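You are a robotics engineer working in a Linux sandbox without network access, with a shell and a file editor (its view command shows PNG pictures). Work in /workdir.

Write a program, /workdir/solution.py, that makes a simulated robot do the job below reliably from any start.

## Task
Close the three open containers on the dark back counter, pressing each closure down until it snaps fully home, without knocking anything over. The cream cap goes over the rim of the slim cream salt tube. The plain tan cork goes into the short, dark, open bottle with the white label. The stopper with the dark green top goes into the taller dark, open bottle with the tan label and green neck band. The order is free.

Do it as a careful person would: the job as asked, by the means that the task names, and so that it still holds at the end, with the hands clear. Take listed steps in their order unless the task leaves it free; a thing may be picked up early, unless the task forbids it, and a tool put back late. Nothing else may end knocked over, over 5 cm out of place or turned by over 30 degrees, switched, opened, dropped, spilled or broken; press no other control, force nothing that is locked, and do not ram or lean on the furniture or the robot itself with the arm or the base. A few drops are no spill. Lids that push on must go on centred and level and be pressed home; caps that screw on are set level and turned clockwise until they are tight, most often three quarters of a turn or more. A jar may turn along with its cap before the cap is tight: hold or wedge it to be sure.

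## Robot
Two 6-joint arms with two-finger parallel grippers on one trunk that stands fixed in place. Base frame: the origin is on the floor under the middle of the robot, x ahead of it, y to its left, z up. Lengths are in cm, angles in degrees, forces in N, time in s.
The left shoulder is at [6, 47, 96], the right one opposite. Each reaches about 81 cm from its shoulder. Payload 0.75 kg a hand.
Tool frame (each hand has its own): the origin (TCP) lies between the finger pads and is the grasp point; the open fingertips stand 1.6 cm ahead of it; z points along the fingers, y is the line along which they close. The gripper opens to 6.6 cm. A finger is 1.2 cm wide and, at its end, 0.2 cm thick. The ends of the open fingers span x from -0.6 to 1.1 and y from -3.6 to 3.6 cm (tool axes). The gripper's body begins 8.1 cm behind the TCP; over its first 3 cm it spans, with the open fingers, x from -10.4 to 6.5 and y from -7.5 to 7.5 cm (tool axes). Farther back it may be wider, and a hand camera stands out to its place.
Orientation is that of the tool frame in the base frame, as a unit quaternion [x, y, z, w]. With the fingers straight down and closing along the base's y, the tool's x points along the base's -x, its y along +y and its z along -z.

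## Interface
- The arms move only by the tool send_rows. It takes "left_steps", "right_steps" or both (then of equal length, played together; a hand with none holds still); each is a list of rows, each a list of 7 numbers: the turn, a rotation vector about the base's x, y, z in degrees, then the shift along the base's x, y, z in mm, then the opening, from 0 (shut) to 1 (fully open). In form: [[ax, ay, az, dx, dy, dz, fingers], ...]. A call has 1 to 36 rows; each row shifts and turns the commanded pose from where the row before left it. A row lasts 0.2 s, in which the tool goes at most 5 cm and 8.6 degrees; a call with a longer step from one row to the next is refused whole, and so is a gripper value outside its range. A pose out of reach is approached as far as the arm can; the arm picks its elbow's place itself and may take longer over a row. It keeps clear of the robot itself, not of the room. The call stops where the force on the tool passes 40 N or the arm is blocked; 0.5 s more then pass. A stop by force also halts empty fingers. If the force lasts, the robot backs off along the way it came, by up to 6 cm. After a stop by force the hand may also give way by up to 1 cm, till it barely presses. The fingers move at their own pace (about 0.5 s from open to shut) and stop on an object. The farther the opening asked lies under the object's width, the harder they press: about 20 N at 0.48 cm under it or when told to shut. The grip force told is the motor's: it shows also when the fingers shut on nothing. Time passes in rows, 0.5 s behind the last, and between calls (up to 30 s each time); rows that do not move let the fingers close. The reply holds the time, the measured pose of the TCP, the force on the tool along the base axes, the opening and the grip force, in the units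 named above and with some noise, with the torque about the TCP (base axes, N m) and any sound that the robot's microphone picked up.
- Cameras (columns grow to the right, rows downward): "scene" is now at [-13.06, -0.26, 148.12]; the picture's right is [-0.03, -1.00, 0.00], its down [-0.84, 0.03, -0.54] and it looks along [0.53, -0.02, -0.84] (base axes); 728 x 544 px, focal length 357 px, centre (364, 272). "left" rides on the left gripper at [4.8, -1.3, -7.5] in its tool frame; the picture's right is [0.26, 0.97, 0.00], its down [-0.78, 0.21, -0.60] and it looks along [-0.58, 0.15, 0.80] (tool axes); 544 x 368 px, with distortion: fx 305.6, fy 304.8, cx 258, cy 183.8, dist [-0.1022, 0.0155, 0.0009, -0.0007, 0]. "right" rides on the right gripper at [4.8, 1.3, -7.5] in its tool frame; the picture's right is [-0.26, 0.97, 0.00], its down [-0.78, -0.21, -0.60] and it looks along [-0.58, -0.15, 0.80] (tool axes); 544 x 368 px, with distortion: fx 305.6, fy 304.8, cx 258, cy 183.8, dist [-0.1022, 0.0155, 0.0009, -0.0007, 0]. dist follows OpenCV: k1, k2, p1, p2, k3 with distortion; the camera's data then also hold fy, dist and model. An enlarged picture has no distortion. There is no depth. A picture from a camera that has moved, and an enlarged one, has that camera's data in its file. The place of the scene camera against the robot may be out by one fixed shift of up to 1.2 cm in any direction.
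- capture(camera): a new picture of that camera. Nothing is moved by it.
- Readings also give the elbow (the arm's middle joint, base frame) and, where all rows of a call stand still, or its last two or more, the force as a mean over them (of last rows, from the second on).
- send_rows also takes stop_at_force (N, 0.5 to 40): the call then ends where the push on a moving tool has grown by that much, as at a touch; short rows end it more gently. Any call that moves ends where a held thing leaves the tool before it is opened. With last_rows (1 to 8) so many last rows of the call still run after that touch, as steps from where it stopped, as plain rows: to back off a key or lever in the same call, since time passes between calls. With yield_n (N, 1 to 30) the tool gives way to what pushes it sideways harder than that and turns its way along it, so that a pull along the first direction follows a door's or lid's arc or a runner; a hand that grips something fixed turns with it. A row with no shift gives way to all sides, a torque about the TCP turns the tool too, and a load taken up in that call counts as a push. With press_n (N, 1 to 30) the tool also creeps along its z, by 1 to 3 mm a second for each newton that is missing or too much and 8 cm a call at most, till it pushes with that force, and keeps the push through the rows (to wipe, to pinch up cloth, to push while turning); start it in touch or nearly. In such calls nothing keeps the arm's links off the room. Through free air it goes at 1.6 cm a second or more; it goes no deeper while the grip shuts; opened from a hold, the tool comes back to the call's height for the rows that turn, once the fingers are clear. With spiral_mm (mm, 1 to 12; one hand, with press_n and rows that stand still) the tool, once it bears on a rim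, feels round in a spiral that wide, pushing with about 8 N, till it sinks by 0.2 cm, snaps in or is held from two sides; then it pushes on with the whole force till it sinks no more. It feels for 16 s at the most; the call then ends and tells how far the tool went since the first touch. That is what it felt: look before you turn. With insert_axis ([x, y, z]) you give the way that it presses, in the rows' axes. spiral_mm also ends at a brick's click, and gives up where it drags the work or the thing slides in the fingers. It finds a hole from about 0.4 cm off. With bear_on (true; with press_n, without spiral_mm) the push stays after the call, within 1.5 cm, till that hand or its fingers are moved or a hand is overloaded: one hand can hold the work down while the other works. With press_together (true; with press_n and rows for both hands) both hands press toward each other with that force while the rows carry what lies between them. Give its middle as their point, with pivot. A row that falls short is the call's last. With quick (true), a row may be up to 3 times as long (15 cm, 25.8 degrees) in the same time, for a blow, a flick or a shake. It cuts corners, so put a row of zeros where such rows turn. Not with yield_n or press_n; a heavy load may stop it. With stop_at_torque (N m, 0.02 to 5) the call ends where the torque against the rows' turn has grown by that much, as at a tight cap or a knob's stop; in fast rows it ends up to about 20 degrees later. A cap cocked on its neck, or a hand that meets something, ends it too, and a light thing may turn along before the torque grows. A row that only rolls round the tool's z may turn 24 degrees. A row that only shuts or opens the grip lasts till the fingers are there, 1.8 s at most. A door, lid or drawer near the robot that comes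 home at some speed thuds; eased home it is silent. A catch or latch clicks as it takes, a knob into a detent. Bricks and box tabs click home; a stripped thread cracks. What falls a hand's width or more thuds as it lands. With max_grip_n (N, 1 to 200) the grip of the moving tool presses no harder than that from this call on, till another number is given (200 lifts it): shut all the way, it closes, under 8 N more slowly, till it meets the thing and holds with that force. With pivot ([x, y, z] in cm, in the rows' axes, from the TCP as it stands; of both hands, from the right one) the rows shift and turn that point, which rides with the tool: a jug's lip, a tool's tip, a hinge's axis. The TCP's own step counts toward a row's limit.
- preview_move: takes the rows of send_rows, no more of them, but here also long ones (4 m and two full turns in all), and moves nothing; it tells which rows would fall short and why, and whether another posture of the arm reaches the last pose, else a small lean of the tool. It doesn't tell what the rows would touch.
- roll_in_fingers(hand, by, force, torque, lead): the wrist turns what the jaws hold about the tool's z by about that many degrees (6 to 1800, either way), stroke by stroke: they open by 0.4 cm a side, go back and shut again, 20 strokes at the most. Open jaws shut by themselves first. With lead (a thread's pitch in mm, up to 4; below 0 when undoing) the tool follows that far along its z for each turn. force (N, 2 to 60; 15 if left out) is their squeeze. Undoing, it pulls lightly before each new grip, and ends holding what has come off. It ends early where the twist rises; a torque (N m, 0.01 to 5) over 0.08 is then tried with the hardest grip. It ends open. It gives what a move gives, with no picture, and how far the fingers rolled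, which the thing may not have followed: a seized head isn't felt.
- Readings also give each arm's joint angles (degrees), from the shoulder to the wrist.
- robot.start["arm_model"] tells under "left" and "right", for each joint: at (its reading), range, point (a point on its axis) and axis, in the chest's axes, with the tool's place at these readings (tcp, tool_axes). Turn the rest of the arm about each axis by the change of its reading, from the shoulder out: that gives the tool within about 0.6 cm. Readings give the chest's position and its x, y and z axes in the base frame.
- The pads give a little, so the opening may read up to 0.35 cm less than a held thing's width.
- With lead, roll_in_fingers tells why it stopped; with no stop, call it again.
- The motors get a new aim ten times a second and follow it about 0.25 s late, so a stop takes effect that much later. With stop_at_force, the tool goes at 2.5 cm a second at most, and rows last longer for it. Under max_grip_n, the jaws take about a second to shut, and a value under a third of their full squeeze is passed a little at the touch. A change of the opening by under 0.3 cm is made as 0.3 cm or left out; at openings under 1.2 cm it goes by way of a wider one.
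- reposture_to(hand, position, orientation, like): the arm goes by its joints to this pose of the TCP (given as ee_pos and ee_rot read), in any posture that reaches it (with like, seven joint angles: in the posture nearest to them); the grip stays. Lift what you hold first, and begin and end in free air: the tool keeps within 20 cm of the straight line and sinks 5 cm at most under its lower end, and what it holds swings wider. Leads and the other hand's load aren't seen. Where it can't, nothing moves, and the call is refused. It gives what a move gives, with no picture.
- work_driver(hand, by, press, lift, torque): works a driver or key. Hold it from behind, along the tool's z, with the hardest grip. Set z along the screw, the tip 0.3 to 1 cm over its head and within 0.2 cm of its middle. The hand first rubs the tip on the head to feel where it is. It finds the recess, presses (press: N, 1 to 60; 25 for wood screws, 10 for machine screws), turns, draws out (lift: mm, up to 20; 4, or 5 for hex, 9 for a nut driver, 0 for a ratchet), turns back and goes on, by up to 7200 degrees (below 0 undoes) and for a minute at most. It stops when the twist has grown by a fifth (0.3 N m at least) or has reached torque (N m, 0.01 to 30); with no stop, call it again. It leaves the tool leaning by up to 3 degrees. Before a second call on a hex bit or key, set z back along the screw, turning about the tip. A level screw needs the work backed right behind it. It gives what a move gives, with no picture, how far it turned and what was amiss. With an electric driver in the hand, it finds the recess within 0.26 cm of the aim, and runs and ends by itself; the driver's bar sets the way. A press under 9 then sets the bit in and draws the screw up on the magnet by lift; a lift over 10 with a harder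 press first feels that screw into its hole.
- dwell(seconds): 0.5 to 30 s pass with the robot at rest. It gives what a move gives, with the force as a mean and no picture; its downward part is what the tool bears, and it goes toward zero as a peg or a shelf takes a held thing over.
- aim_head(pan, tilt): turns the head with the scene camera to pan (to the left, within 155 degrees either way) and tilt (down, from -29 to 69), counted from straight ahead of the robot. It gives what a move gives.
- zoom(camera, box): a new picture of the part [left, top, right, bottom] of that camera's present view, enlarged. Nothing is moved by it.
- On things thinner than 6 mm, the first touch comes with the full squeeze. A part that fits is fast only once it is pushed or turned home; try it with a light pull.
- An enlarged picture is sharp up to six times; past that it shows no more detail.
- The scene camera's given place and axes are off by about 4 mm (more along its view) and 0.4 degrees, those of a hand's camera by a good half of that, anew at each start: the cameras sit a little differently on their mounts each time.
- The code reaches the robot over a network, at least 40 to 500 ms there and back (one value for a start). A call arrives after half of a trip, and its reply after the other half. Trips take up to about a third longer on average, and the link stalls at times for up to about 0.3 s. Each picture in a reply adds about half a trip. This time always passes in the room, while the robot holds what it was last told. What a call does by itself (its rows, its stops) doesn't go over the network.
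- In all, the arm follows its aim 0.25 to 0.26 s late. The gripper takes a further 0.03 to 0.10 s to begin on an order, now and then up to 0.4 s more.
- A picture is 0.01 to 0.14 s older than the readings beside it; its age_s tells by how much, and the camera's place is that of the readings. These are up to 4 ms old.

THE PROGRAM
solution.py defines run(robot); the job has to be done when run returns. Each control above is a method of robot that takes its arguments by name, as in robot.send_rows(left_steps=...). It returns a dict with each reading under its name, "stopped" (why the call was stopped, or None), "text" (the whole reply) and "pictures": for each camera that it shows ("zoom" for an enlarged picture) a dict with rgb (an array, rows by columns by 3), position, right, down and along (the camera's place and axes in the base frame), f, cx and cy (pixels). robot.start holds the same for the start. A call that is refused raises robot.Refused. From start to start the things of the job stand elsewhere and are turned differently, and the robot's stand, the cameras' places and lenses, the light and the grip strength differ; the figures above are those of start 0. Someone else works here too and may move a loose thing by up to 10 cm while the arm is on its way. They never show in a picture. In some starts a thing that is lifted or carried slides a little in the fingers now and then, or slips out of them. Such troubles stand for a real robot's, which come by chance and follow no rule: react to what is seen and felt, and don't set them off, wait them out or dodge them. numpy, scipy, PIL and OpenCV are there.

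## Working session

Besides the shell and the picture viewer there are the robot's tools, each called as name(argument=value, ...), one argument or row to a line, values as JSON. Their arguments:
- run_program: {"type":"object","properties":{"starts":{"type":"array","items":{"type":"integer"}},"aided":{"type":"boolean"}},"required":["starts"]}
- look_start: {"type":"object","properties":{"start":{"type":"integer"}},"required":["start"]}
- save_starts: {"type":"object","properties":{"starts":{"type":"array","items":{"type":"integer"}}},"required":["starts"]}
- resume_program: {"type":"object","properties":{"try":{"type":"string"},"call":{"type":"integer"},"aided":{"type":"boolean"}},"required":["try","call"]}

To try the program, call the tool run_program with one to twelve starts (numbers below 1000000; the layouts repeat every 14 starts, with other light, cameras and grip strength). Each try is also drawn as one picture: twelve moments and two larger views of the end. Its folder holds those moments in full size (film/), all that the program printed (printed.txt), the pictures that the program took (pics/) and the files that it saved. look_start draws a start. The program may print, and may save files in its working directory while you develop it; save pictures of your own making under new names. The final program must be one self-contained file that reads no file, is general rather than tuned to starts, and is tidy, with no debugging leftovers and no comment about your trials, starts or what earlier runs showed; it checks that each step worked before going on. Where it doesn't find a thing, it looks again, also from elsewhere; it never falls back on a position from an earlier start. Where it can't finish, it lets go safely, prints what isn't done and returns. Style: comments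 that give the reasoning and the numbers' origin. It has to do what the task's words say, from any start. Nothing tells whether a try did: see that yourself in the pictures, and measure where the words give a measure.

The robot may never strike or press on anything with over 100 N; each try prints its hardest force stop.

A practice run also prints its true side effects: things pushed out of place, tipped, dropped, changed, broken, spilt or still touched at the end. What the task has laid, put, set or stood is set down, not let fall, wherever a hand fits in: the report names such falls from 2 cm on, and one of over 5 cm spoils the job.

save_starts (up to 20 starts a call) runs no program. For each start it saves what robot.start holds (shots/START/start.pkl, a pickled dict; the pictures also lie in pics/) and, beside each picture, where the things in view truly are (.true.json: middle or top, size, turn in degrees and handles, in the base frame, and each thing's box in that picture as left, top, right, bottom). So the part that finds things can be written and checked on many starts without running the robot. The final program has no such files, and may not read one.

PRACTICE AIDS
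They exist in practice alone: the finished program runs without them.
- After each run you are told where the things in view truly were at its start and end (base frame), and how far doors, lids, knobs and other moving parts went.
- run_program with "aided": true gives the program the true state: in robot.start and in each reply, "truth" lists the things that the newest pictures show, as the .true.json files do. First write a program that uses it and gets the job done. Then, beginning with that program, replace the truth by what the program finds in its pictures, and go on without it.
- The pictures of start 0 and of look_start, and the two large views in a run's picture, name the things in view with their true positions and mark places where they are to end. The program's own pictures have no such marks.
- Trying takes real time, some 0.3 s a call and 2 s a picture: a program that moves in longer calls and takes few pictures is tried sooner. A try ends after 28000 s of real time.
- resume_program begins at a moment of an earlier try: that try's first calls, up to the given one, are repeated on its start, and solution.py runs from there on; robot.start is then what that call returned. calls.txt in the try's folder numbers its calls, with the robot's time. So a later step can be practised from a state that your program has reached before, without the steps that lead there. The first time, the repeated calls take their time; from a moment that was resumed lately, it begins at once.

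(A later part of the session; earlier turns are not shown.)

```bash
cd /workdir && ls dev runs && cat dev/p1_geo.py
```

```text
dev:
c1.py
c2.py
c3.py
col.py
common.py
dbg.py
dv.py
e2.py
e3.py
e4.py
e5.py
f1.py
f2.py
g1.py
lib0.py
m.png
m2.png
mont.py
p1_geo.py
p2_vis.py
p3_arm.py
plot.py
st.pkl
st2.pkl
v0.py

runs:
002_start0
003_start0
004_start0
004_start14
005_start0
005_start14
006_start14
007_start0
import cv2
import numpy as np
from scipy.spatial.transform import Rotation

UP = np.array([0.0, 0.0, 1.0])
COUNTER_Z = 74.0  # height of the counter top above the floor


# ---------------------------------------------------------------- geometry

def unit(v):
    v = np.asarray(v, float)
    return v / np.maximum(np.linalg.norm(v, axis=-1, keepdims=True), 1e-12)


def norm(v):
    return np.linalg.norm(v, axis=-1)


def turned(rotvec):
    return cv2.Rodrigues(np.asarray(rotvec, float))[0]


def turn_of(matrix):
    return Rotation.from_matrix(matrix).as_rotvec()


def swing(a, b):
    """Rotation vector of the shortest turn from direction a to direction b."""
    axis = np.cross(a, b)
    return unit(axis) * np.arctan2(norm(axis), np.dot(a, b))


class Pose:
    """A rigid placement: origin p, and axes as the columns of R."""

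    def __init__(self, p, R=None):
        self.p = np.array(p, float)
        self.R = np.eye(3) if R is None else np.array(R, float)

    def __matmul__(self, other):
        return Pose(self.world(other.p), self.R @ other.R)

    @property
    def z(self):
        return self.R[:, 2]

    def world(self, x):
        return np.asarray(x) @ self.R.T + self.p

    def local(self, x):
        return (np.asarray(x) - self.p) @ self.R

    def inv(self):
        return Pose(-self.p @ self.R, self.R.T)

    def moved(self, shift, turn=(0, 0, 0)):
        """Shifted, and turned about its own origin, both in the outer frame's axes."""
        return Pose(self.p + shift, turned(turn) @ self.R)

    def way_to(self, other):
        return other.p - self.p, turn_of(other.R @ self.R.T)

    def toward(self, other, share):
        shift, turn = self.way_to(other)
        return self.moved(share * shift, share * turn)


def box_distance(x, low, high):
    out = np.maximum(np.asarray(low) - x, x - np.asarray(high))
    return norm(np.maximum(out, 0)) + np.minimum(out.max(-1), 0)


def rod_distance(x, a, b):
    share = np.clip((x - a) @ (b - a) / np.dot(b - a, b - a), 0, 1)
    return norm(x - a - share[..., None] * (b - a))


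def in_sight(points, eye, distance, margin):
    """Which points' rays to the eye miss a body, given by its distance function."""
    ray = unit(eye - points)
    end = norm(eye - points) - 2.5  # the last stretch lies in the camera's own housing
    run = np.full(len(points), 0.1)
    free = np.ones(len(points), bool)
    while True:
        live = np.flatnonzero(free & (run < end))
        if not len(live):
            return free
        d = distance(points[live] + run[live, None] * ray[live])
        free[live] = d > margin
        run[live] += np.maximum(0.7 * d, 0.15)


class Shape:
    """A solid of revolution about z, standing on z = 0.

    The rows run from the foot up the outside and over the top. Each holds a radius, a
    height, whether that circle shows as a line even off the outline, and the paint of
    the band up to the next row.
    """

    def __init__(self, *rows):
        r, h, self.crease, self.paint = zip(*rows)
        self.r, self.h = np.array(r, float), np.array(h, float)
        self.normal = unit(np.c_[np.diff(self.h), -np.diff(self.r)])
        self.radius, self.height = self.r.max(), self.h.max()
        self.outside = slice(np.flatnonzero(self.h == 0)[-1], self.h.argmax() + 1)

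    def radius_at(self, h):
        return np.interp(h, self.h[self.outside], self.r[self.outside])

    def distance(self, x):
        h = x[..., 2]
        side = np.hypot(x[..., 0], x[..., 1]) - self.radius_at(h)
        end = np.maximum(-h, h - self.height)
        return np.where((side > 0) & (end > 0), np.hypot(side, end), np.maximum(side, end))

    def ring(self, i, share, angles):
        """Points at the given angles, that share of the way along band i."""
        r = self.r[i] + share * (self.r[i + 1] - self.r[i])
        h = self.h[i] + share * (self.h[i + 1] - self.h[i])
        return np.stack(np.broadcast_arrays(r * np.cos(angles), r * np.sin(angles), h), -1)

    def shares(self, i, step):
        length = np.hypot(self.r[i + 1] - self.r[i], self.h[i + 1] - self.h[i])
        count = max(1, int(length / step))
        return (np.arange(count) + 0.5) / count

    def edges(self, eye, step):
        """Points and tangents of the outline and the creases, as seen from the eye."""
        bearing = np.arctan2(eye[1], eye[0])
        # Band i faces the eye where a[i] * cos(angle - bearing) + b[i] is positive.
        a = self.normal[:, 0] * np.hypot(eye[0], eye[1])
        b = self.normal[:, 1] * (eye[2] - self.h[:-1]) - self.normal[:, 0] * self.r[:-1]
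        points, tangents = [], []
        for i in range(len(a)):
            if abs(b[i]) < a[i]:
                for angle in bearing + np.array([1, -1]) * np.arccos(-b[i] / a[i]):
                    points.append(self.ring(i, self.shares(i, step), angle))
                    tangents.append(unit(points[-1] - self.ring(i, 0.0, angle)))
            if i > 0:
                count = 2 * max(4, int(np.pi * self.r[i] / step))
                angles = (np.arange(count) + 0.5) * 2 * np.pi / count
                below, above = (a[j] * np.cos(angles) + b[j] > 0 for j in (i - 1, i))
                angles = bearing + angles[below | above if self.crease[i] else below ^ above]
                points.append(self.ring(i, 0.0, angles))
                tangents.append(np.c_[-np.sin(angles), np.cos(angles), 0 * angles])
        points, tangents = np.vstack(points), np.vstack(tangents)
        seen = in_sight(points, eye, self.distance, -0.01)
        return points[seen], tangents[seen]

    def patches(self, eye, step):
        """Points of the painted surface that face the eye, and their paints."""
        points, paints = [], []
        for i, (out, up) in enumerate(self.normal):
            for share in self.shares(i, step) if self.paint[i] else ():
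                count = max(6, int(2 * np.pi * self.ring(i, share, 0.0)[0] / step))
                angles = np.arange(count) * 2 * np.pi / count
                ring = self.ring(i, share, angles)
                normals = np.c_[out * np.cos(angles), out * np.sin(angles), 0 * angles + up]
                points.append(ring[(normals * unit(eye - ring)).sum(1) > 0.25])
                paints += [self.paint[i]] * len(points[-1])
        points = np.vstack(points)
        seen = in_sight(points, eye, self.distance, -0.01)
        return points[seen], np.array(paints, int)[seen]


# Paints, numbered by their channel in View.features (0 and 1 hold the edges).
PLAIN, CREAM, CORK, GREEN, GLASS = 0, 2, 3, 4, 5

# Profiles, measured by fitting outlines to enlarged pictures from several sides.
SHAPES = {
    "cap": Shape((0, 1.8, 0, PLAIN), (1.25, 1.8, 0, PLAIN), (1.25, 0, 0, PLAIN),
                 (1.46, 0, 0, CREAM), (1.46, 1.88, 0, PLAIN), (1.42, 1.95, 0, CREAM),
                 (0, 1.95, 0, PLAIN)),
    "cork": Shape((0, 0, 0, CORK), (0.91, 0, 0, CORK), (0.91, 1.62, 0, PLAIN),
                  (1.19, 1.62, 0, CORK), (1.19, 2.81, 0, PLAIN), (1.1, 2.96, 0, CORK),
                  (0, 2.96, 0, PLAIN)),
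    "stopper": Shape((0, 0, 0, CORK), (0.91, 0, 0, CORK), (0.91, 1.62, 0, PLAIN),
                     (1.42, 1.62, 0, GREEN), (1.42, 2.85, 0, PLAIN), (1.27, 2.97, 0, GREEN),
                     (0, 2.97, 0, PLAIN)),
    "tube": Shape((0, 0, 0, PLAIN), (1.205, 0, 0, CREAM), (1.205, 8.78, 0, PLAIN),
                  (1.11, 8.78, 0, PLAIN), (1.11, 0.2, 0, PLAIN)),
    "short": Shape((0, 0, 0, PLAIN), (3.35, 0, 0, PLAIN), (3.39, 0.4, 0, GLASS),
                   (3.39, 11.17, 0, GLASS), (3.2, 12.17, 0, GLASS), (2.6, 12.81, 0, GLASS),
                   (1.5, 13.14, 0, GLASS), (1.255, 13.52, 0, GLASS), (1.255, 16.15, 1, PLAIN),
                   (0.93, 16.15, 1, PLAIN), (0.93, 13, 0, PLAIN)),
    "tall": Shape((0, 0, 0, PLAIN), (2.99, 0, 0, PLAIN), (3.12, 0.4, 0, GLASS),
                  (3.12, 12.38, 0, GLASS), (2.8, 13.48, 0, GLASS), (2.1, 14.41, 0, GLASS),
                  (1.4, 15.18, 0, GLASS), (1.26, 15.68, 0, GLASS), (1.275, 18.0, 1, GREEN),
                  (1.275, 21.0, 1, PLAIN), (0.93, 21.0, 1, PLAIN), (0.93, 18, 0, PLAIN)),
}


class Thing:
    """A closure or a container; its pose is that of the middle of its foot."""

    def __init__(self, name, pose):
        self.name, self.shape, self.pose = name, SHAPES[name], pose

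    def at_height(self, h):
        return self.pose.world(UP * h)

    @property
    def middle(self):
        return self.at_height(self.shape.height / 2)

    @property
    def top(self):
        return self.at_height(self.shape.height)

    @property
    def lean(self):
        return np.degrees(np.arccos(np.clip(self.pose.z[2], -1, 1)))

    def distance(self, x):
        return self.shape.distance(self.pose.local(x))

    def edges(self, eye, step):
        return self.shape.edges(self.pose.local(eye), step)


class Gripper:
    """The hand's solid in the tool frame, from its data sheet and pictures of its outline."""

    TIP = np.array([0.3, 0.0, 1.6])  # midway between the fingers' ends
    BOXES = (((-2.7, -7.5, -11.2), (2.2, 7.5, -7.6)),     # finger rail
             ((2.0, -2.6, -9.2), (6.5, 2.6, -6.8)),       # hand camera
             ((-10.6, -2.6, -13.5), (-2.5, 2.6, -8.1)),   # bracket opposite the camera
             ((-3.3, -3.3, -23.0), (3.3, 3.3, -11.0)))    # wrist

    def __init__(self, pose, gap):
        self.pose, self.gap = pose, gap

    @staticmethod
    def section(back):
        """A finger's x from, x to, y from and y to (y from its end's inner edge) that far
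        back from its end. It tapers, and toes in so that only the end touches."""
        return (np.maximum(-0.2 - 0.36 * back, -2.7), 0.8 + 0.2 * back,
                0.1 * back, np.minimum(0.15 + 0.433 * back, 2.8))

    def distance(self, x):
        x = self.pose.local(x)
        f = np.stack([x[..., 0], abs(x[..., 1]) - self.gap / 2, x[..., 2]], -1)
        back = self.TIP[2] - f[..., 2]
        x0, x1, y0, y1 = self.section(np.clip(back, 0, 7))
        taper = 0.92 * np.max([x0 - f[..., 0], f[..., 0] - x1, y0 - f[..., 1],
                               f[..., 1] - y1, -back, back - 7], 0)
        root = box_distance(f, (-2.7, 0.55, -8.1), (2.8, 2.8, -3.9))
        return np.min([taper, root] + [box_distance(x, *box) for box in self.BOXES], 0)

    def edges(self, eye, step):
        """The three edges of each finger's last 3 cm that outline it for its own camera."""
        lines = []
        back = np.arange(0.1, 3, step)
        x0, x1, y0, y1 = self.section(back)
        across = np.arange(-0.1, 0.75, step / 2)
        for side in (1, -1):
            lines += [np.c_[x0, side * (self.gap / 2 + y0), self.TIP[2] - back],
                      np.c_[x1, side * (self.gap / 2 + y1), self.TIP[2] - back],
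                      np.c_[across, 0 * across + side * self.gap / 2, 0 * across + self.TIP[2]]]
        return np.vstack(lines), np.vstack([unit(np.gradient(e, axis=0)) for e in lines])
```

```bash
cd /workdir && cat dev/p2_vis.py
```

```text
# ------------------------------------------------------------------ vision

def ramp(x, zero, one):
    return np.clip((x - zero) / (one - zero), 0, 1)


def sample(image, uv, border=cv2.BORDER_CONSTANT):
    uv = uv.astype(np.float32)
    return cv2.remap(image, uv[..., 0], uv[..., 1], cv2.INTER_LINEAR, borderMode=border)


def opponent(rgb):
    """Brightness, red against green, and green against blue."""
    return np.dstack([rgb.mean(2), rgb[..., 0] - rgb[..., 1], rgb[..., 1] - rgb[..., 2]])


def slack(shift, turn):
    """How far a pose may be off, as standard deviations in cm and degrees."""
    return np.r_[np.ones(3) * shift, np.radians(np.ones(3) * turn)] + 1e-6


class View:
    """An enlarged, hence undistorted, picture from a camera that rides on a rig (the head
    or a hand). Correcting the rig's pose corrects the picture's."""

    def __init__(self, picture, rig, mount):
        self.rgb = picture["rgb"].astype(np.float32) + 8  # the offset tames grain in the dark
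        self.f, self.centre = picture["f"], np.array([picture["cx"], picture["cy"]])
        self.size = np.array(self.rgb.shape[1::-1])
        self.rig, self.mount = rig, mount
        self.tone = self.toned(self.rgb)

    @staticmethod
    def toned(rgb):
        """Smoothed colour in which hue counts extra, for brown glass on a brown counter."""
        return cv2.GaussianBlur(opponent(rgb) * np.float32([1, 1.5, 1.5]), (0, 0), 1.0)

    @property
    def pose(self):
        return self.rig.pose @ self.mount

    def project(self, x):
        x = self.pose.local(x)
        return self.centre + self.f * x[..., :2] / np.maximum(x[..., 2:], 0.1)

    def shows(self, uv):
        return ((uv > 3) & (uv < self.size - 4)).all(-1)

    def pixel(self, x):
        """The size of a pixel at that point, in cm."""
        return max(self.pose.local(x)[2], 3.0) / self.f

    def normals(self, points, tangents):
        along = unit(self.project(points + 0.01 * tangents) - self.project(points))
        return along[..., ::-1] * [-1, 1]

    def features(self, scale):
        """The picture shrunk by scale, as six channels: edge direction (as cosine and sine
        of twice its angle, fading where the edge is faint) and likeness to each paint."""
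        rgb = cv2.resize(self.rgb, None, fx=scale, fy=scale, interpolation=cv2.INTER_AREA)
        gy, gx = np.gradient(self.toned(np.sqrt(rgb)), axis=(0, 1))  # the root evens out grain
        xx, yy, xy = (gx * gx).sum(2), (gy * gy).sum(2), (gx * gy).sum(2)
        # Dividing by the strength round about leaves an edge's crest above its flanks;
        # 0.05 is the gradient of the counter's mottle.
        total = 0.5 * (xx + yy + cv2.dilate(xx + yy, np.ones((3, 3)))) + 0.05 ** 2
        # Log colour against the counter's takes out the light and the camera's cast.
        # Typical values: cream (1.2, -0.08, 0.09), cork (0.8, 0.16, 0.38),
        # green (-0.1, -0.22, 0.08), brown glass (0.3, 0, 0.09).
        colour = opponent(np.log(cv2.GaussianBlur(rgb, (0, 0), 0.8))) - self.rig.counter_colour
        light, red, yellow = colour.transpose(2, 0, 1)
        cream = ramp(light, 0.3, 0.7) * ramp(red, 0.12, 0.05) * ramp(yellow, 0.3, 0.22)
        cork = ramp(yellow, 0.14, 0.26) * ramp(red, 0.0, 0.08) * ramp(red, 0.5, 0.35)
        green = ramp(red, -0.12, -0.2) * ramp(yellow, -0.05, 0.0) * ramp(light, 0.7, 0.4)
        glass = ramp(yellow, 0.015, 0.05) * ramp(red, -0.15, -0.08) * ramp(light, -0.2, 0.1)
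        return np.dstack([(xx - yy) / total, 2 * xy / total,
                          cream, cork, green, glass]).astype(np.float32)

    def snap(self, uv, normals, reach):
        """For each point, the offset along its normal to the best edge within reach (both
        in pixels), and a weight that is 0 where there is none."""
        steps = np.arange(-reach - 1, reach + 1.1, 0.5)
        lines = uv[:, None] + steps[:, None] * normals[:, None]
        beside = (normals[:, ::-1] * [-2, 2])[:, None]
        profile = np.mean([sample(self.tone, lines + k * beside, cv2.BORDER_REPLICATE)
                           for k in (-1, 0, 1)], 0)
        slope = norm(profile[:, 2:] - profile[:, :-2])
        before, here, after, steps = slope[:, :-2], slope[:, 1:-1], slope[:, 2:], steps[2:-2]
        merit = (here >= before) * (here > after) * np.sqrt(here)
        best = (merit * np.exp(-0.5 * (steps / reach) ** 2)).argmax(1)
        a, b, c, found = (m[np.arange(len(uv)), best] for m in (before, here, after, merit > 0))
        offset = steps[best] + 0.25 * (a - c) / np.minimum(a - 2 * b + c, -1e-6)
        weight = found * ramp(b, 0.8, 2.5) * self.shows(uv)  # grain alone gives slopes under 1
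        return np.where(weight > 0, offset, 0), weight


class Sight:
    """What one view should show of one body, with the parts hidden by others left out."""

    def __init__(self, view, body, blockers=(), above=-np.inf):
        self.view, self.body = view, body
        self.blockers = [b for b in blockers if b is not body]
        self.above = above
        self.pixel = view.pixel(body.top if isinstance(body, Thing) else body.pose.p)
        self.step = max(0.1, 3 * self.pixel)
        points, tangents = body.edges(view.pose.p, self.step)
        keep = self.visible(points)
        self.share = keep.sum() / max(1, (points[:, 2] > above).sum())
        self.points, self.tangents = points[keep], tangents[keep]

    def visible(self, points):
        world = self.body.pose.world(points)
        keep = self.view.shows(self.view.project(world)) & (points[:, 2] > self.above)
        for other in self.blockers:
            keep[keep] = in_sight(world[keep], self.view.pose.p, other.distance, 0.06)
        return keep

    def outline(self):
        """World points, pixels and picture normals of the edges at the present poses."""
        world = self.body.pose.world(self.points)
        normals = self.view.normals(world, self.tangents @ self.body.pose.R.T)
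        return world, self.view.project(world), normals

    def template(self):
        """World points, each with the weights that turn View.features into a score: the
        first two channels sum to the edges' match and the others to the paints'."""
        world, _, (nx, ny) = (*self.outline()[:2], self.outline()[2].T)
        edge = np.zeros((len(world), 6))
        edge[:, 0], edge[:, 1] = nx * nx - ny * ny, 2 * nx * ny
        shape, pose = self.body.shape, self.body.pose
        points, paints = shape.patches(pose.local(self.view.pose.p), 0.25 * shape.radius)
        keep = self.visible(points)
        weights = np.vstack([edge / max(1, len(edge)),
                             np.eye(6)[paints[keep]] / max(1, keep.sum())])
        return np.vstack([world, pose.world(points[keep])]), weights

    def support(self):
        """The share of the outline that lies on an edge of the picture."""
        if not len(self.points):
            return 0.0
        near = max(1.0, 0.03 / self.pixel)  # the profiles are true to about 0.3 mm
        offset, weight = self.view.snap(*self.outline()[1:], 3 * near)
        return np.mean((abs(offset) < near) & (weight > 0.3))


def likeness(sums):
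    """One score from 0 to 1 out of a template's channel sums: edges and paint must agree."""
    return np.maximum(sums[..., :2].sum(-1), 0) * (0.15 + 0.85 * sums[..., 2:].sum(-1))


class Adjustment:
    """Gauss-Newton on the poses of the loose bodies, each held to its first pose by its slack."""

    def __init__(self, loose):
        self.bodies = list(loose)
        self.prior = np.diag(np.concatenate(list(loose.values())) ** -2.0)
        self.total = np.zeros(len(self.prior))

    def step(self, matches):
        """Each match asks that world points of a sight move by offsets along picture normals."""
        left, right = self.prior.copy(), -self.prior @ self.total
        for sight, world, normals, offsets, weights in matches:
            camera = sight.view.pose
            x = camera.local(world)
            pull = np.c_[normals, -(normals * x[:, :2]).sum(1) / x[:, 2]]
            pull = (pull * sight.view.f / x[:, 2:]) @ camera.R.T
            jacobian = np.hstack([
                (int(body is sight.body) - int(body is sight.view.rig))
                * np.c_[pull, np.cross(world - body.pose.p, pull)] for body in self.bodies])
            left += jacobian.T @ (jacobian * weights[:, None])
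            right += jacobian.T @ (weights * offsets)
        change = np.linalg.solve(left, right)
        self.total += change
        for body, twist in zip(self.bodies, change.reshape(-1, 6)):
            body.pose = body.pose.moved(twist[:3], twist[3:])


def refine(sights, loose, reach=0.25):
    """Draw the outlines onto the pictures' edges, from up to reach (cm) away."""
    sights = [s for s in sights if len(s.points)]
    adjustment = Adjustment(loose)
    for cm in np.geomspace(reach, 0.05, 8):
        matches = []
        for sight in sights:
            pixels = max(2.0, cm / sight.pixel)
            world, uv, normals = sight.outline()
            offsets, weights = sight.view.snap(uv, normals, pixels)
            # Far edges are likely another thing's. Neighbours err alike, so a point
            # counts as no better than 1 pixel or 0.4 mm.
            weights /= (1 + (2.5 * offsets / pixels) ** 2) ** 2 * max(1, 0.04 / sight.pixel) ** 2
            matches.append((sight, world, normals, offsets, weights))
        adjustment.step(matches)


def search(sights, loose, reach, grain=0.08, rolls=(0,), sizes=(1,)):
    """Slide the joint template of one view's sights over the picture by up to reach (cm), at
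    grain cm a pixel, and move the loose bodies to the best match. Returns its score."""
    sights = [s for s in sights if len(s.points) >= 8]
    if not sights:
        return 0.0
    view = sights[0].view
    pixel = np.median([s.pixel for s in sights])
    scale = min(1.0, pixel / grain)
    span = int(reach / pixel * scale) + 1
    templates = [s.template() for s in sights]
    uv = view.project(np.vstack([t[0] for t in templates]))
    weights = np.vstack([t[1] for t in templates]).astype(np.float32) / len(sights)
    features = view.features(scale)
    last = np.array(features.shape[1::-1]) - 1
    features = np.pad(features, ((span, span), (span, span), (0, 0)))
    middle, width = uv.mean(0), 2 * span + 1
    shifts = np.dstack(np.meshgrid(*[np.arange(-span, span + 1)] * 2))
    nearness = 1 - 0.15 * (norm(shifts) / span) ** 2  # a tie goes to the nearer match
    best = (-1.0, None, None)
    for roll in rolls:
        for size in sizes:
            warp = size * turned(UP * np.radians(roll))[:2, :2]
            spots = np.rint(((uv - middle) @ warp + middle + 0.5) * scale - 0.5).astype(int)
            sums = np.zeros((width, width, 6), np.float32)
            for (u, v), weight in zip(np.clip(spots, 0, last), weights):
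                sums += features[v:v + width, u:u + width] * weight
            score = likeness(sums) * nearness
            if score.max() > best[0]:
                best = (score.max(), warp, shifts.reshape(-1, 2)[score.argmax()] / scale)
    score, warp, shift = best
    goals = [(s.outline()[1] - middle) @ warp + middle + shift for s in sights]
    adjustment = Adjustment(loose)
    for _ in range(3):
        matches = []
        for sight, goal in zip(sights, goals):
            world, now, _ = sight.outline()
            weight = np.full(len(world), 4 * scale ** 2 / len(world))  # good to half a grain
            matches += [(sight, world, np.tile(axis, (len(world), 1)), (goal - now) @ axis, weight)
                        for axis in np.eye(2)]
        adjustment.step(matches)
    return score
```

```bash
cd /workdir && cat dev/p3_arm.py dev/dbg.py dev/e5.py
```

```text
# ------------------------------------------------------------------- robot

class Setback(Exception):
    """A step did not work; the hands are cleared and the job is looked at afresh."""


def camera_pose(picture):
    axes = np.c_[picture["right"], picture["down"], picture["along"]]
    return Pose(picture["position"], Rotation.from_matrix(axes).as_matrix())


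def tool_axes(yaw, tilt):
    """Fingers that close level and lean by tilt from straight down toward the bearing yaw."""
    down = np.diag([-1.0, 1.0, -1.0])
    return turned(UP * np.radians(yaw)) @ turned([0, -np.radians(tilt), 0]) @ down


class Camera:
    """What the head and the hands share: a camera on a rig that is read to be at self.read
    and is believed to be at self.pose."""

    def __init__(self, robot, name):
        self.robot, self.name = robot, name
        self.lens = robot.start["pictures"][name]
        self.counter_colour = np.array([4.16, 0.17, 0.08])  # dark brown, until it is measured

    def look(self, point, radius):
        """An enlarged view that holds a ball of that radius (cm) about the point."""
        x = (self.pose @ self.mount).local(point)
        flat = x[:2] / max(x[2], 1.0)
        k1, k2 = self.lens.get("dist", (0, 0))[:2]
        r2 = min(flat @ flat, 1.5)
        size = np.array(self.lens["rgb"].shape[1::-1], float)
        centre = flat * (1 + k1 * r2 + k2 * r2 * r2) * self.lens["f"]
        centre += self.lens["cx"], self.lens["cy"]
        share = 2 * radius * self.lens["f"] / max(x[2], 1.0) / size[1]
        half = size / 2 * np.clip(share, 1 / 6, 1)  # no more detail past six times
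        centre = np.clip(centre, half, size - half)
        reply = self.robot.zoom(camera=self.name, box=np.r_[centre - half, centre + half].tolist())
        return View(reply["pictures"]["zoom"], self, self.mount)

    def measure_counter_colour(self, view, around):
        spots = np.dstack(np.meshgrid(np.arange(-8, 8.0), np.arange(-15, 15.0), [0])[:3]) + around
        uv = view.project(spots)
        colours = sample(opponent(np.log(view.rgb)), uv)[view.shows(uv)]
        if len(colours):
            self.counter_colour = np.median(colours, 0)


class Head(Camera):
    def __init__(self, robot):
        super().__init__(robot, "scene")
        self.mount = Pose([0, 0, 0])
        self.pose = camera_pose(self.lens)

    def aim(self, pan, tilt):
        self.robot.aim_head(pan=pan, tilt=tilt)
        self.pose = camera_pose(self.robot.capture(camera=self.name)["pictures"][self.name])


class Posture:
    """The elbow-up, wrist-down posture of an arm for a tool pose, in closed form."""

    UPPER, FORE, HAND = 30.59, 30.0, 19.97  # link lengths, from the joints in arm_model

    def __init__(self, shoulder, tool):
        self.wrist = tool.p - self.HAND * tool.z
        span = self.wrist - shoulder
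        self.reach = norm(span)
        side = unit(np.cross(UP, span))
        cosine = (self.UPPER ** 2 + self.reach ** 2 - self.FORE ** 2) / (2 * self.UPPER * self.reach)
        upper = turned(-side * np.arccos(np.clip(cosine, -1, 1))) @ unit(span)
        self.elbow = shoulder + self.UPPER * upper
        fore = unit(self.wrist - self.elbow)
        hinge = unit(np.cross(fore, tool.z))
        self.axes = np.array([UP, side, side, fore, hinge, tool.z])
        points = np.array([shoulder, shoulder, self.elbow, self.wrist, self.wrist, self.wrist])
        self.jacobian = np.c_[np.cross(self.axes, tool.p - points), self.axes].T
        self.roll, self.pitch, self.spin = np.degrees([
            swing(side, hinge) @ fore, swing(fore, tool.z) @ hinge,
            swing(hinge, tool.R[:, 1]) @ tool.z])


class Arm(Gripper, Camera):
    """One arm: its readings, their error as the cameras found it, and its motion."""

    OPEN = 6.6
    # Half of each joint's dead band: how far its command may lead without moving it.
    PLAY = np.radians([0.08, 0.9, 0.3, 0.12, 0.1, 0.1])

    def __init__(self, robot, name):
        Camera.__init__(self, robot, name)
        self.side = 1 if name == "left" else -1
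        self.shoulder = np.add(robot.start["arm_model"][name]["point"][1],
                               robot.start["chest position"])
        self.shift_error, self.wrist_error = np.zeros(3), np.zeros(3)
        self.play = np.zeros(6)
        self.opening = 1.0
        self.held = self.grip = None
        self.take(robot.start)
        self.command = self.read
        self.mount = self.read.inv() @ camera_pose(self.lens)

    def take(self, reply):
        """Take in a reply's readings."""
        self.read = Pose(reply[self.name + "_ee_pos"],
                         Rotation.from_quat(reply[self.name + "_ee_rot"]).as_matrix())
        self.gap = reply[self.name + "_finger_gap"]
        self.force = np.array(reply.get(self.name + "_mean force", reply[self.name + "_wrist_force"]))
        self.posture = Posture(self.shoulder, self.read)
        self.pose = self.read.moved(self.shift_error, self.wrist_error @ self.posture.axes[3:])
        if self.held:
            self.held.pose = self.pose @ self.grip

    def learn(self):
        """Keep what a fit found. The turn is put down to the three wrist joints, so that it
        carries over to other postures."""
        self.shift_error, turn = self.read.way_to(self.pose)
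        self.wrist_error = np.linalg.solve(self.posture.axes[3:].T, turn)
        if self.held:
            self.grip = self.pose.inv() @ self.held.pose

    def reading_for(self, pose):
        """What is read when the tool truly has this pose."""
        read = pose
        for _ in range(3):
            axes = Posture(self.shoulder, read).axes[3:]
            read = pose.moved(-self.shift_error, -self.wrist_error @ axes)
        return read

    def distance(self, x):
        elbow, wrist = self.posture.elbow, self.posture.wrist
        links = np.minimum(rod_distance(x, self.shoulder, elbow), rod_distance(x, elbow, wrist))
        return np.minimum(super().distance(x), links - 4.5)

    def send(self, steps, **options):
        """Play (shift in cm, turn in radians) steps, one a row."""
        rows = [np.r_[np.degrees(turn), 10 * np.asarray(shift), self.opening].tolist()
                for shift, turn in steps]
        before = self.read
        reply = self.robot.send_rows(**{self.name + "_steps": rows}, **options)
        self.take(reply)
        old = self.command
        for step in steps:
            self.command = self.command.moved(*step)
        lead = np.concatenate(old.way_to(self.command)) - np.concatenate(before.way_to(self.read))
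        self.play = np.clip(self.play + np.linalg.solve(self.posture.jacobian, lead),
                            -self.PLAY, self.PLAY)
        self.reply = reply
        if reply["stopped"]:
            self.command = self.read
            print("STOP", reply["stopped"])
        return reply

    def set_gap(self, gap, **options):
        self.opening = gap / self.OPEN
        self.send([(np.zeros(3), np.zeros(3))], **options)

    def go(self, *poses, speed=3.0):
        """Straight through the true poses, at up to speed cm and 6 degrees a row."""
        steps, here = [], self.command
        for there in map(self.reading_for, poses):
            shift, turn = here.way_to(there)
            count = int(max(norm(shift) / speed, np.degrees(norm(turn)) / 6)) + 1
            steps += [(shift / count, turn / count)] * count
            here = there
        for first in range(0, len(steps), 36):
            self.send(steps[first:first + 36])

    def turn_joints(self, change):
        """Turn the joints by small angles, first taking up the play of those that move."""
        moving = abs(change) > np.radians(0.01)
        change = change + moving * (np.sign(change) * self.PLAY - self.play)
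        twist = Posture(self.shoulder, self.command).jacobian @ change
        count = int(norm(twist[:3]) / 1.0) + 1
        return self.send([(twist[:3] / count, twist[3:] / count)] * count)

    def nudge(self, pose, joints=(0, 1, 2, 3, 4, 5), weights=(1, 1, 1, 8, 8, 3)):
        """One correction toward a near pose, by the given joints alone."""
        weights, joints = np.array(weights), list(joints)
        jacobian = weights[:, None] * self.posture.jacobian[:, joints]
        error = weights * np.concatenate(self.pose.way_to(pose))
        change = np.zeros(6)
        change[joints] = np.linalg.solve(jacobian.T @ jacobian + np.eye(len(joints)),
                                         jacobian.T @ error)
        return self.turn_joints(change)


import pickle
np.set_printoptions(precision=2,suppress=True,linewidth=200)
class Rec:
    def __init__(s,robot):
        s._r=robot;s.start=robot.start;s.Refused=robot.Refused;s.log=[];s.T=tru(robot.start);s.n=0
    def __getattr__(s,n):
        if n.startswith('__'): raise AttributeError(n)
        def f(**kw):
            s.n+=1
            r=getattr(s._r,n)(**kw);s.log.append((n,kw,r));s.T.update(tru(r))
            ex=[l for l in r['text'].split('\n') if not l.startswith(('t:','left_','right_','chest','head pan','left joints','right joints'))]
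            if ex and n not in('zoom','capture'): print('   #',s.n,n,ex)
            return r
        return f
    def save(s): pickle.dump((s.start,s.log),open('log.pkl','wb'))
def tkey(o):
    n=o['name']
    if n=='salt tube': return 'tube'
    if n=='salt tube cap': return 'cap'
    if n=='gin bottle' and 'size' in o:
        h=max(o['size'])
        return 'short' if h<18 else ('tall' if h<22 else None)
    if n=='gin bottle stopper': return 'cork' if min(o['size'])<2.6 else 'stopper'
def tru(r): return {tkey(o):o for o in r.get('truth',[]) if tkey(o)}
def draw(view,sights,scale=1):
    im=(255*((view.rgb[:,:,::-1]-8)/255.)**.7).astype(np.uint8)
    im=cv2.resize(im,None,fx=scale,fy=scale,interpolation=cv2.INTER_CUBIC)
    for s in sights:
        if s.view is view and len(s.points):
            for u,v in (s.outline()[1]+.5)*scale-.5: cv2.circle(im,(int(u*16),int(v*16)),10,(0,255,0),-1,cv2.LINE_AA,4)
    return im
def run(robot):
    robot=Rec(robot)
    try: run2(robot)
    finally: robot.save()
def run2(robot):
    head=Head(robot);L=Arm(robot,'left');R=Arm(robot,'right');head.aim(0,50)
    th={k:Thing(k,Pose([*o['centre'][:2],74])) for k,o in robot.T.items()};things=list(th.values());bl=things+[L,R]
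    S=lambda v:[Sight(v,x,bl) for x in things]
    def shot(tag,v,ss): cv2.imwrite(f'd{robot.n:03d}_{tag}.jpg',draw(v,ss))
    def tt(*ks): return ' '.join(f"{k}{robot.T[k]['centre']}t{robot.T[k]['tilt']}" for k in ks)
    for A in(L,R): A.go(Pose([22,28*A.side,106],tool_axes(-50*A.side,10)))
    v=head.look([42,0,80],30);search(S(v),{head:slack(1,.5)},3,.2);refine(S(v),{head:slack(1,.5)},.5);refine(S(v),{head:slack(1,.5)})
    for A in(L,R):
        v=A.look(th['cap'].middle,40);A.measure_counter_colour(v,th['cap'].pose.p)
        g=Gripper(A.pose,A.gap);refine([Sight(v,g)],{g:slack(.3,.2)},.6);s=Sight(v,g);refine([s],{g:slack(.3,.2)});print('fingers',s.support(),A.pose.local(g.pose.p))
        A.mount=v.mount=g.pose.inv()@v.pose;A.pose=g.pose
        sl={A:slack(.6,4)};search(S(v),sl,5,.25,rolls=(-6,-3,0,3,6),sizes=(.97,1,1.03));search(S(v),sl,1.5,.15,rolls=(-2,0,2),sizes=(.97,1,1.03));refine(S(v),sl,.6);refine(S(v),sl);A.learn()
        print(A.shift_error,np.degrees(A.wrist_error));shot('cal',v,S(v)+[s])
    for A,c,b,y0,y1 in((L,'cork','short',-30,-20),(R,'stopper','tall',30,25),(R,'cap','tube',20,20)):
        c,b=th[c],th[b];home=A.pose
        def at(P,Rm): return Pose(P-Rm@Gripper.TIP,Rm)
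        G=at(c.top-UP*1.0,tool_axes(y0,15));A.opening=.75
        A.go(G.moved(UP*26),G.moved(UP*6))
        for h in(2,0):
            v=A.look(c.middle,8);sl={A:slack(.5,1)};sc=search(S(v),sl,1.5,.1);refine(S(v),sl);A.learn();shot('pick',v,S(v))
            print('pick',sc,A.shift_error,np.degrees(A.wrist_error))
            for i in range(6):
                A.nudge(G.moved(UP*h));e=A.pose.way_to(G.moved(UP*h));print('  ',e[0],np.degrees(e[1]))
                if norm(e[0])<.1: break
        A.set_gap(0);print('gap',A.gap,A.reply[A.name+'_gripper_force'],tt(c.name));A.held=c;A.learn();g0=A.grip
        A.go(A.pose.moved(UP*5))
        v=A.look(c.middle,3);s=[Sight(v,c,bl)];sc=search(s,{c:slack(.3,3)},1,.05);s=[Sight(v,c,bl)];refine(s,{c:slack(.3,3)});A.learn();shot('held',v,s)
        print('held',sc,s[0].support(),g0.p,g0.z,A.grip.p,A.grip.z,c.middle,c.lean,tt(c.name))
        Rm=tool_axes(y1,15);Rm=turned(swing(Rm@A.grip.z,UP))@Rm
        def over(h):
            r=turned(swing(Rm@A.grip.z,UP))@Rm
            return Pose(b.top+UP*h-r@A.grip.p,r)
        A.go(A.pose.moved(UP*(102-A.pose.p[2])),over(99-b.top[2]),over(2))
        for h in(1,.4,.3):
            v=A.look((b.top+c.pose.p)/2,3.2);w=head.look(b.top,5)
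            sl={A:slack(.4,.7)};sc=search([Sight(v,b,bl)],sl,1.5 if h==1 else .3,.06);refine([Sight(v,b,bl)],sl);c.pose=A.pose@A.grip
            refine([Sight(v,c,bl)],{c:slack(.1,1)});mono=c.pose.p-b.top
            search([Sight(w,b,bl)],{head:slack(.1,.05)},.3,.05)
            ss=[Sight(x,y,bl) for x in(v,w) for y in(b,c)];refine(ss,{A:slack(.4,.7),c:slack(.3,2),head:slack(.1,.05)});A.learn()
            shot('ph',v,ss);shot('ps',w,ss)
            print('place %.2f'%sc,np.array([s.support() for s in ss]),[len(s.points) for s in ss],'mono',mono,'st',c.pose.p-b.top,A.shift_error,np.degrees(A.wrist_error),c.middle,'%.1f'%c.lean,tt(c.name,b.name))
            for i in range(12):
                e=c.pose.p-b.top-UP*h
                if norm(e[:2])<.04 and abs(e[2])<.15: break
                if abs(e[2])>.15: A.nudge(over(h))
                else: A.nudge(A.pose.moved(-e*[1,1,0]),(0,4),(1,1,0,0,0,0))
                print('  ',c.pose.p-b.top,'%.1f'%c.lean,np.degrees(A.play))
        for i in range(22):
            A.turn_joints(np.radians([0,.25,0,0,0,0]));print('  down',robot.n,c.pose.p-b.top,A.force,A.gap,tt(c.name,b.name))
            if A.force[2]>30: break
        v=A.look(b.top,3.2);shot('in',v,S(v));w=head.look(b.top,5);shot('ins',w,S(w));print(tt(c.name,b.name))
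        A.turn_joints(np.radians([0,-.25,0,0,0,0]));print(A.force)
        A.held=None;A.set_gap(5);A.go(A.pose.moved(UP*(104-A.pose.p[2])),home);head.look(b.top,5);print(tt(c.name,b.name))
```

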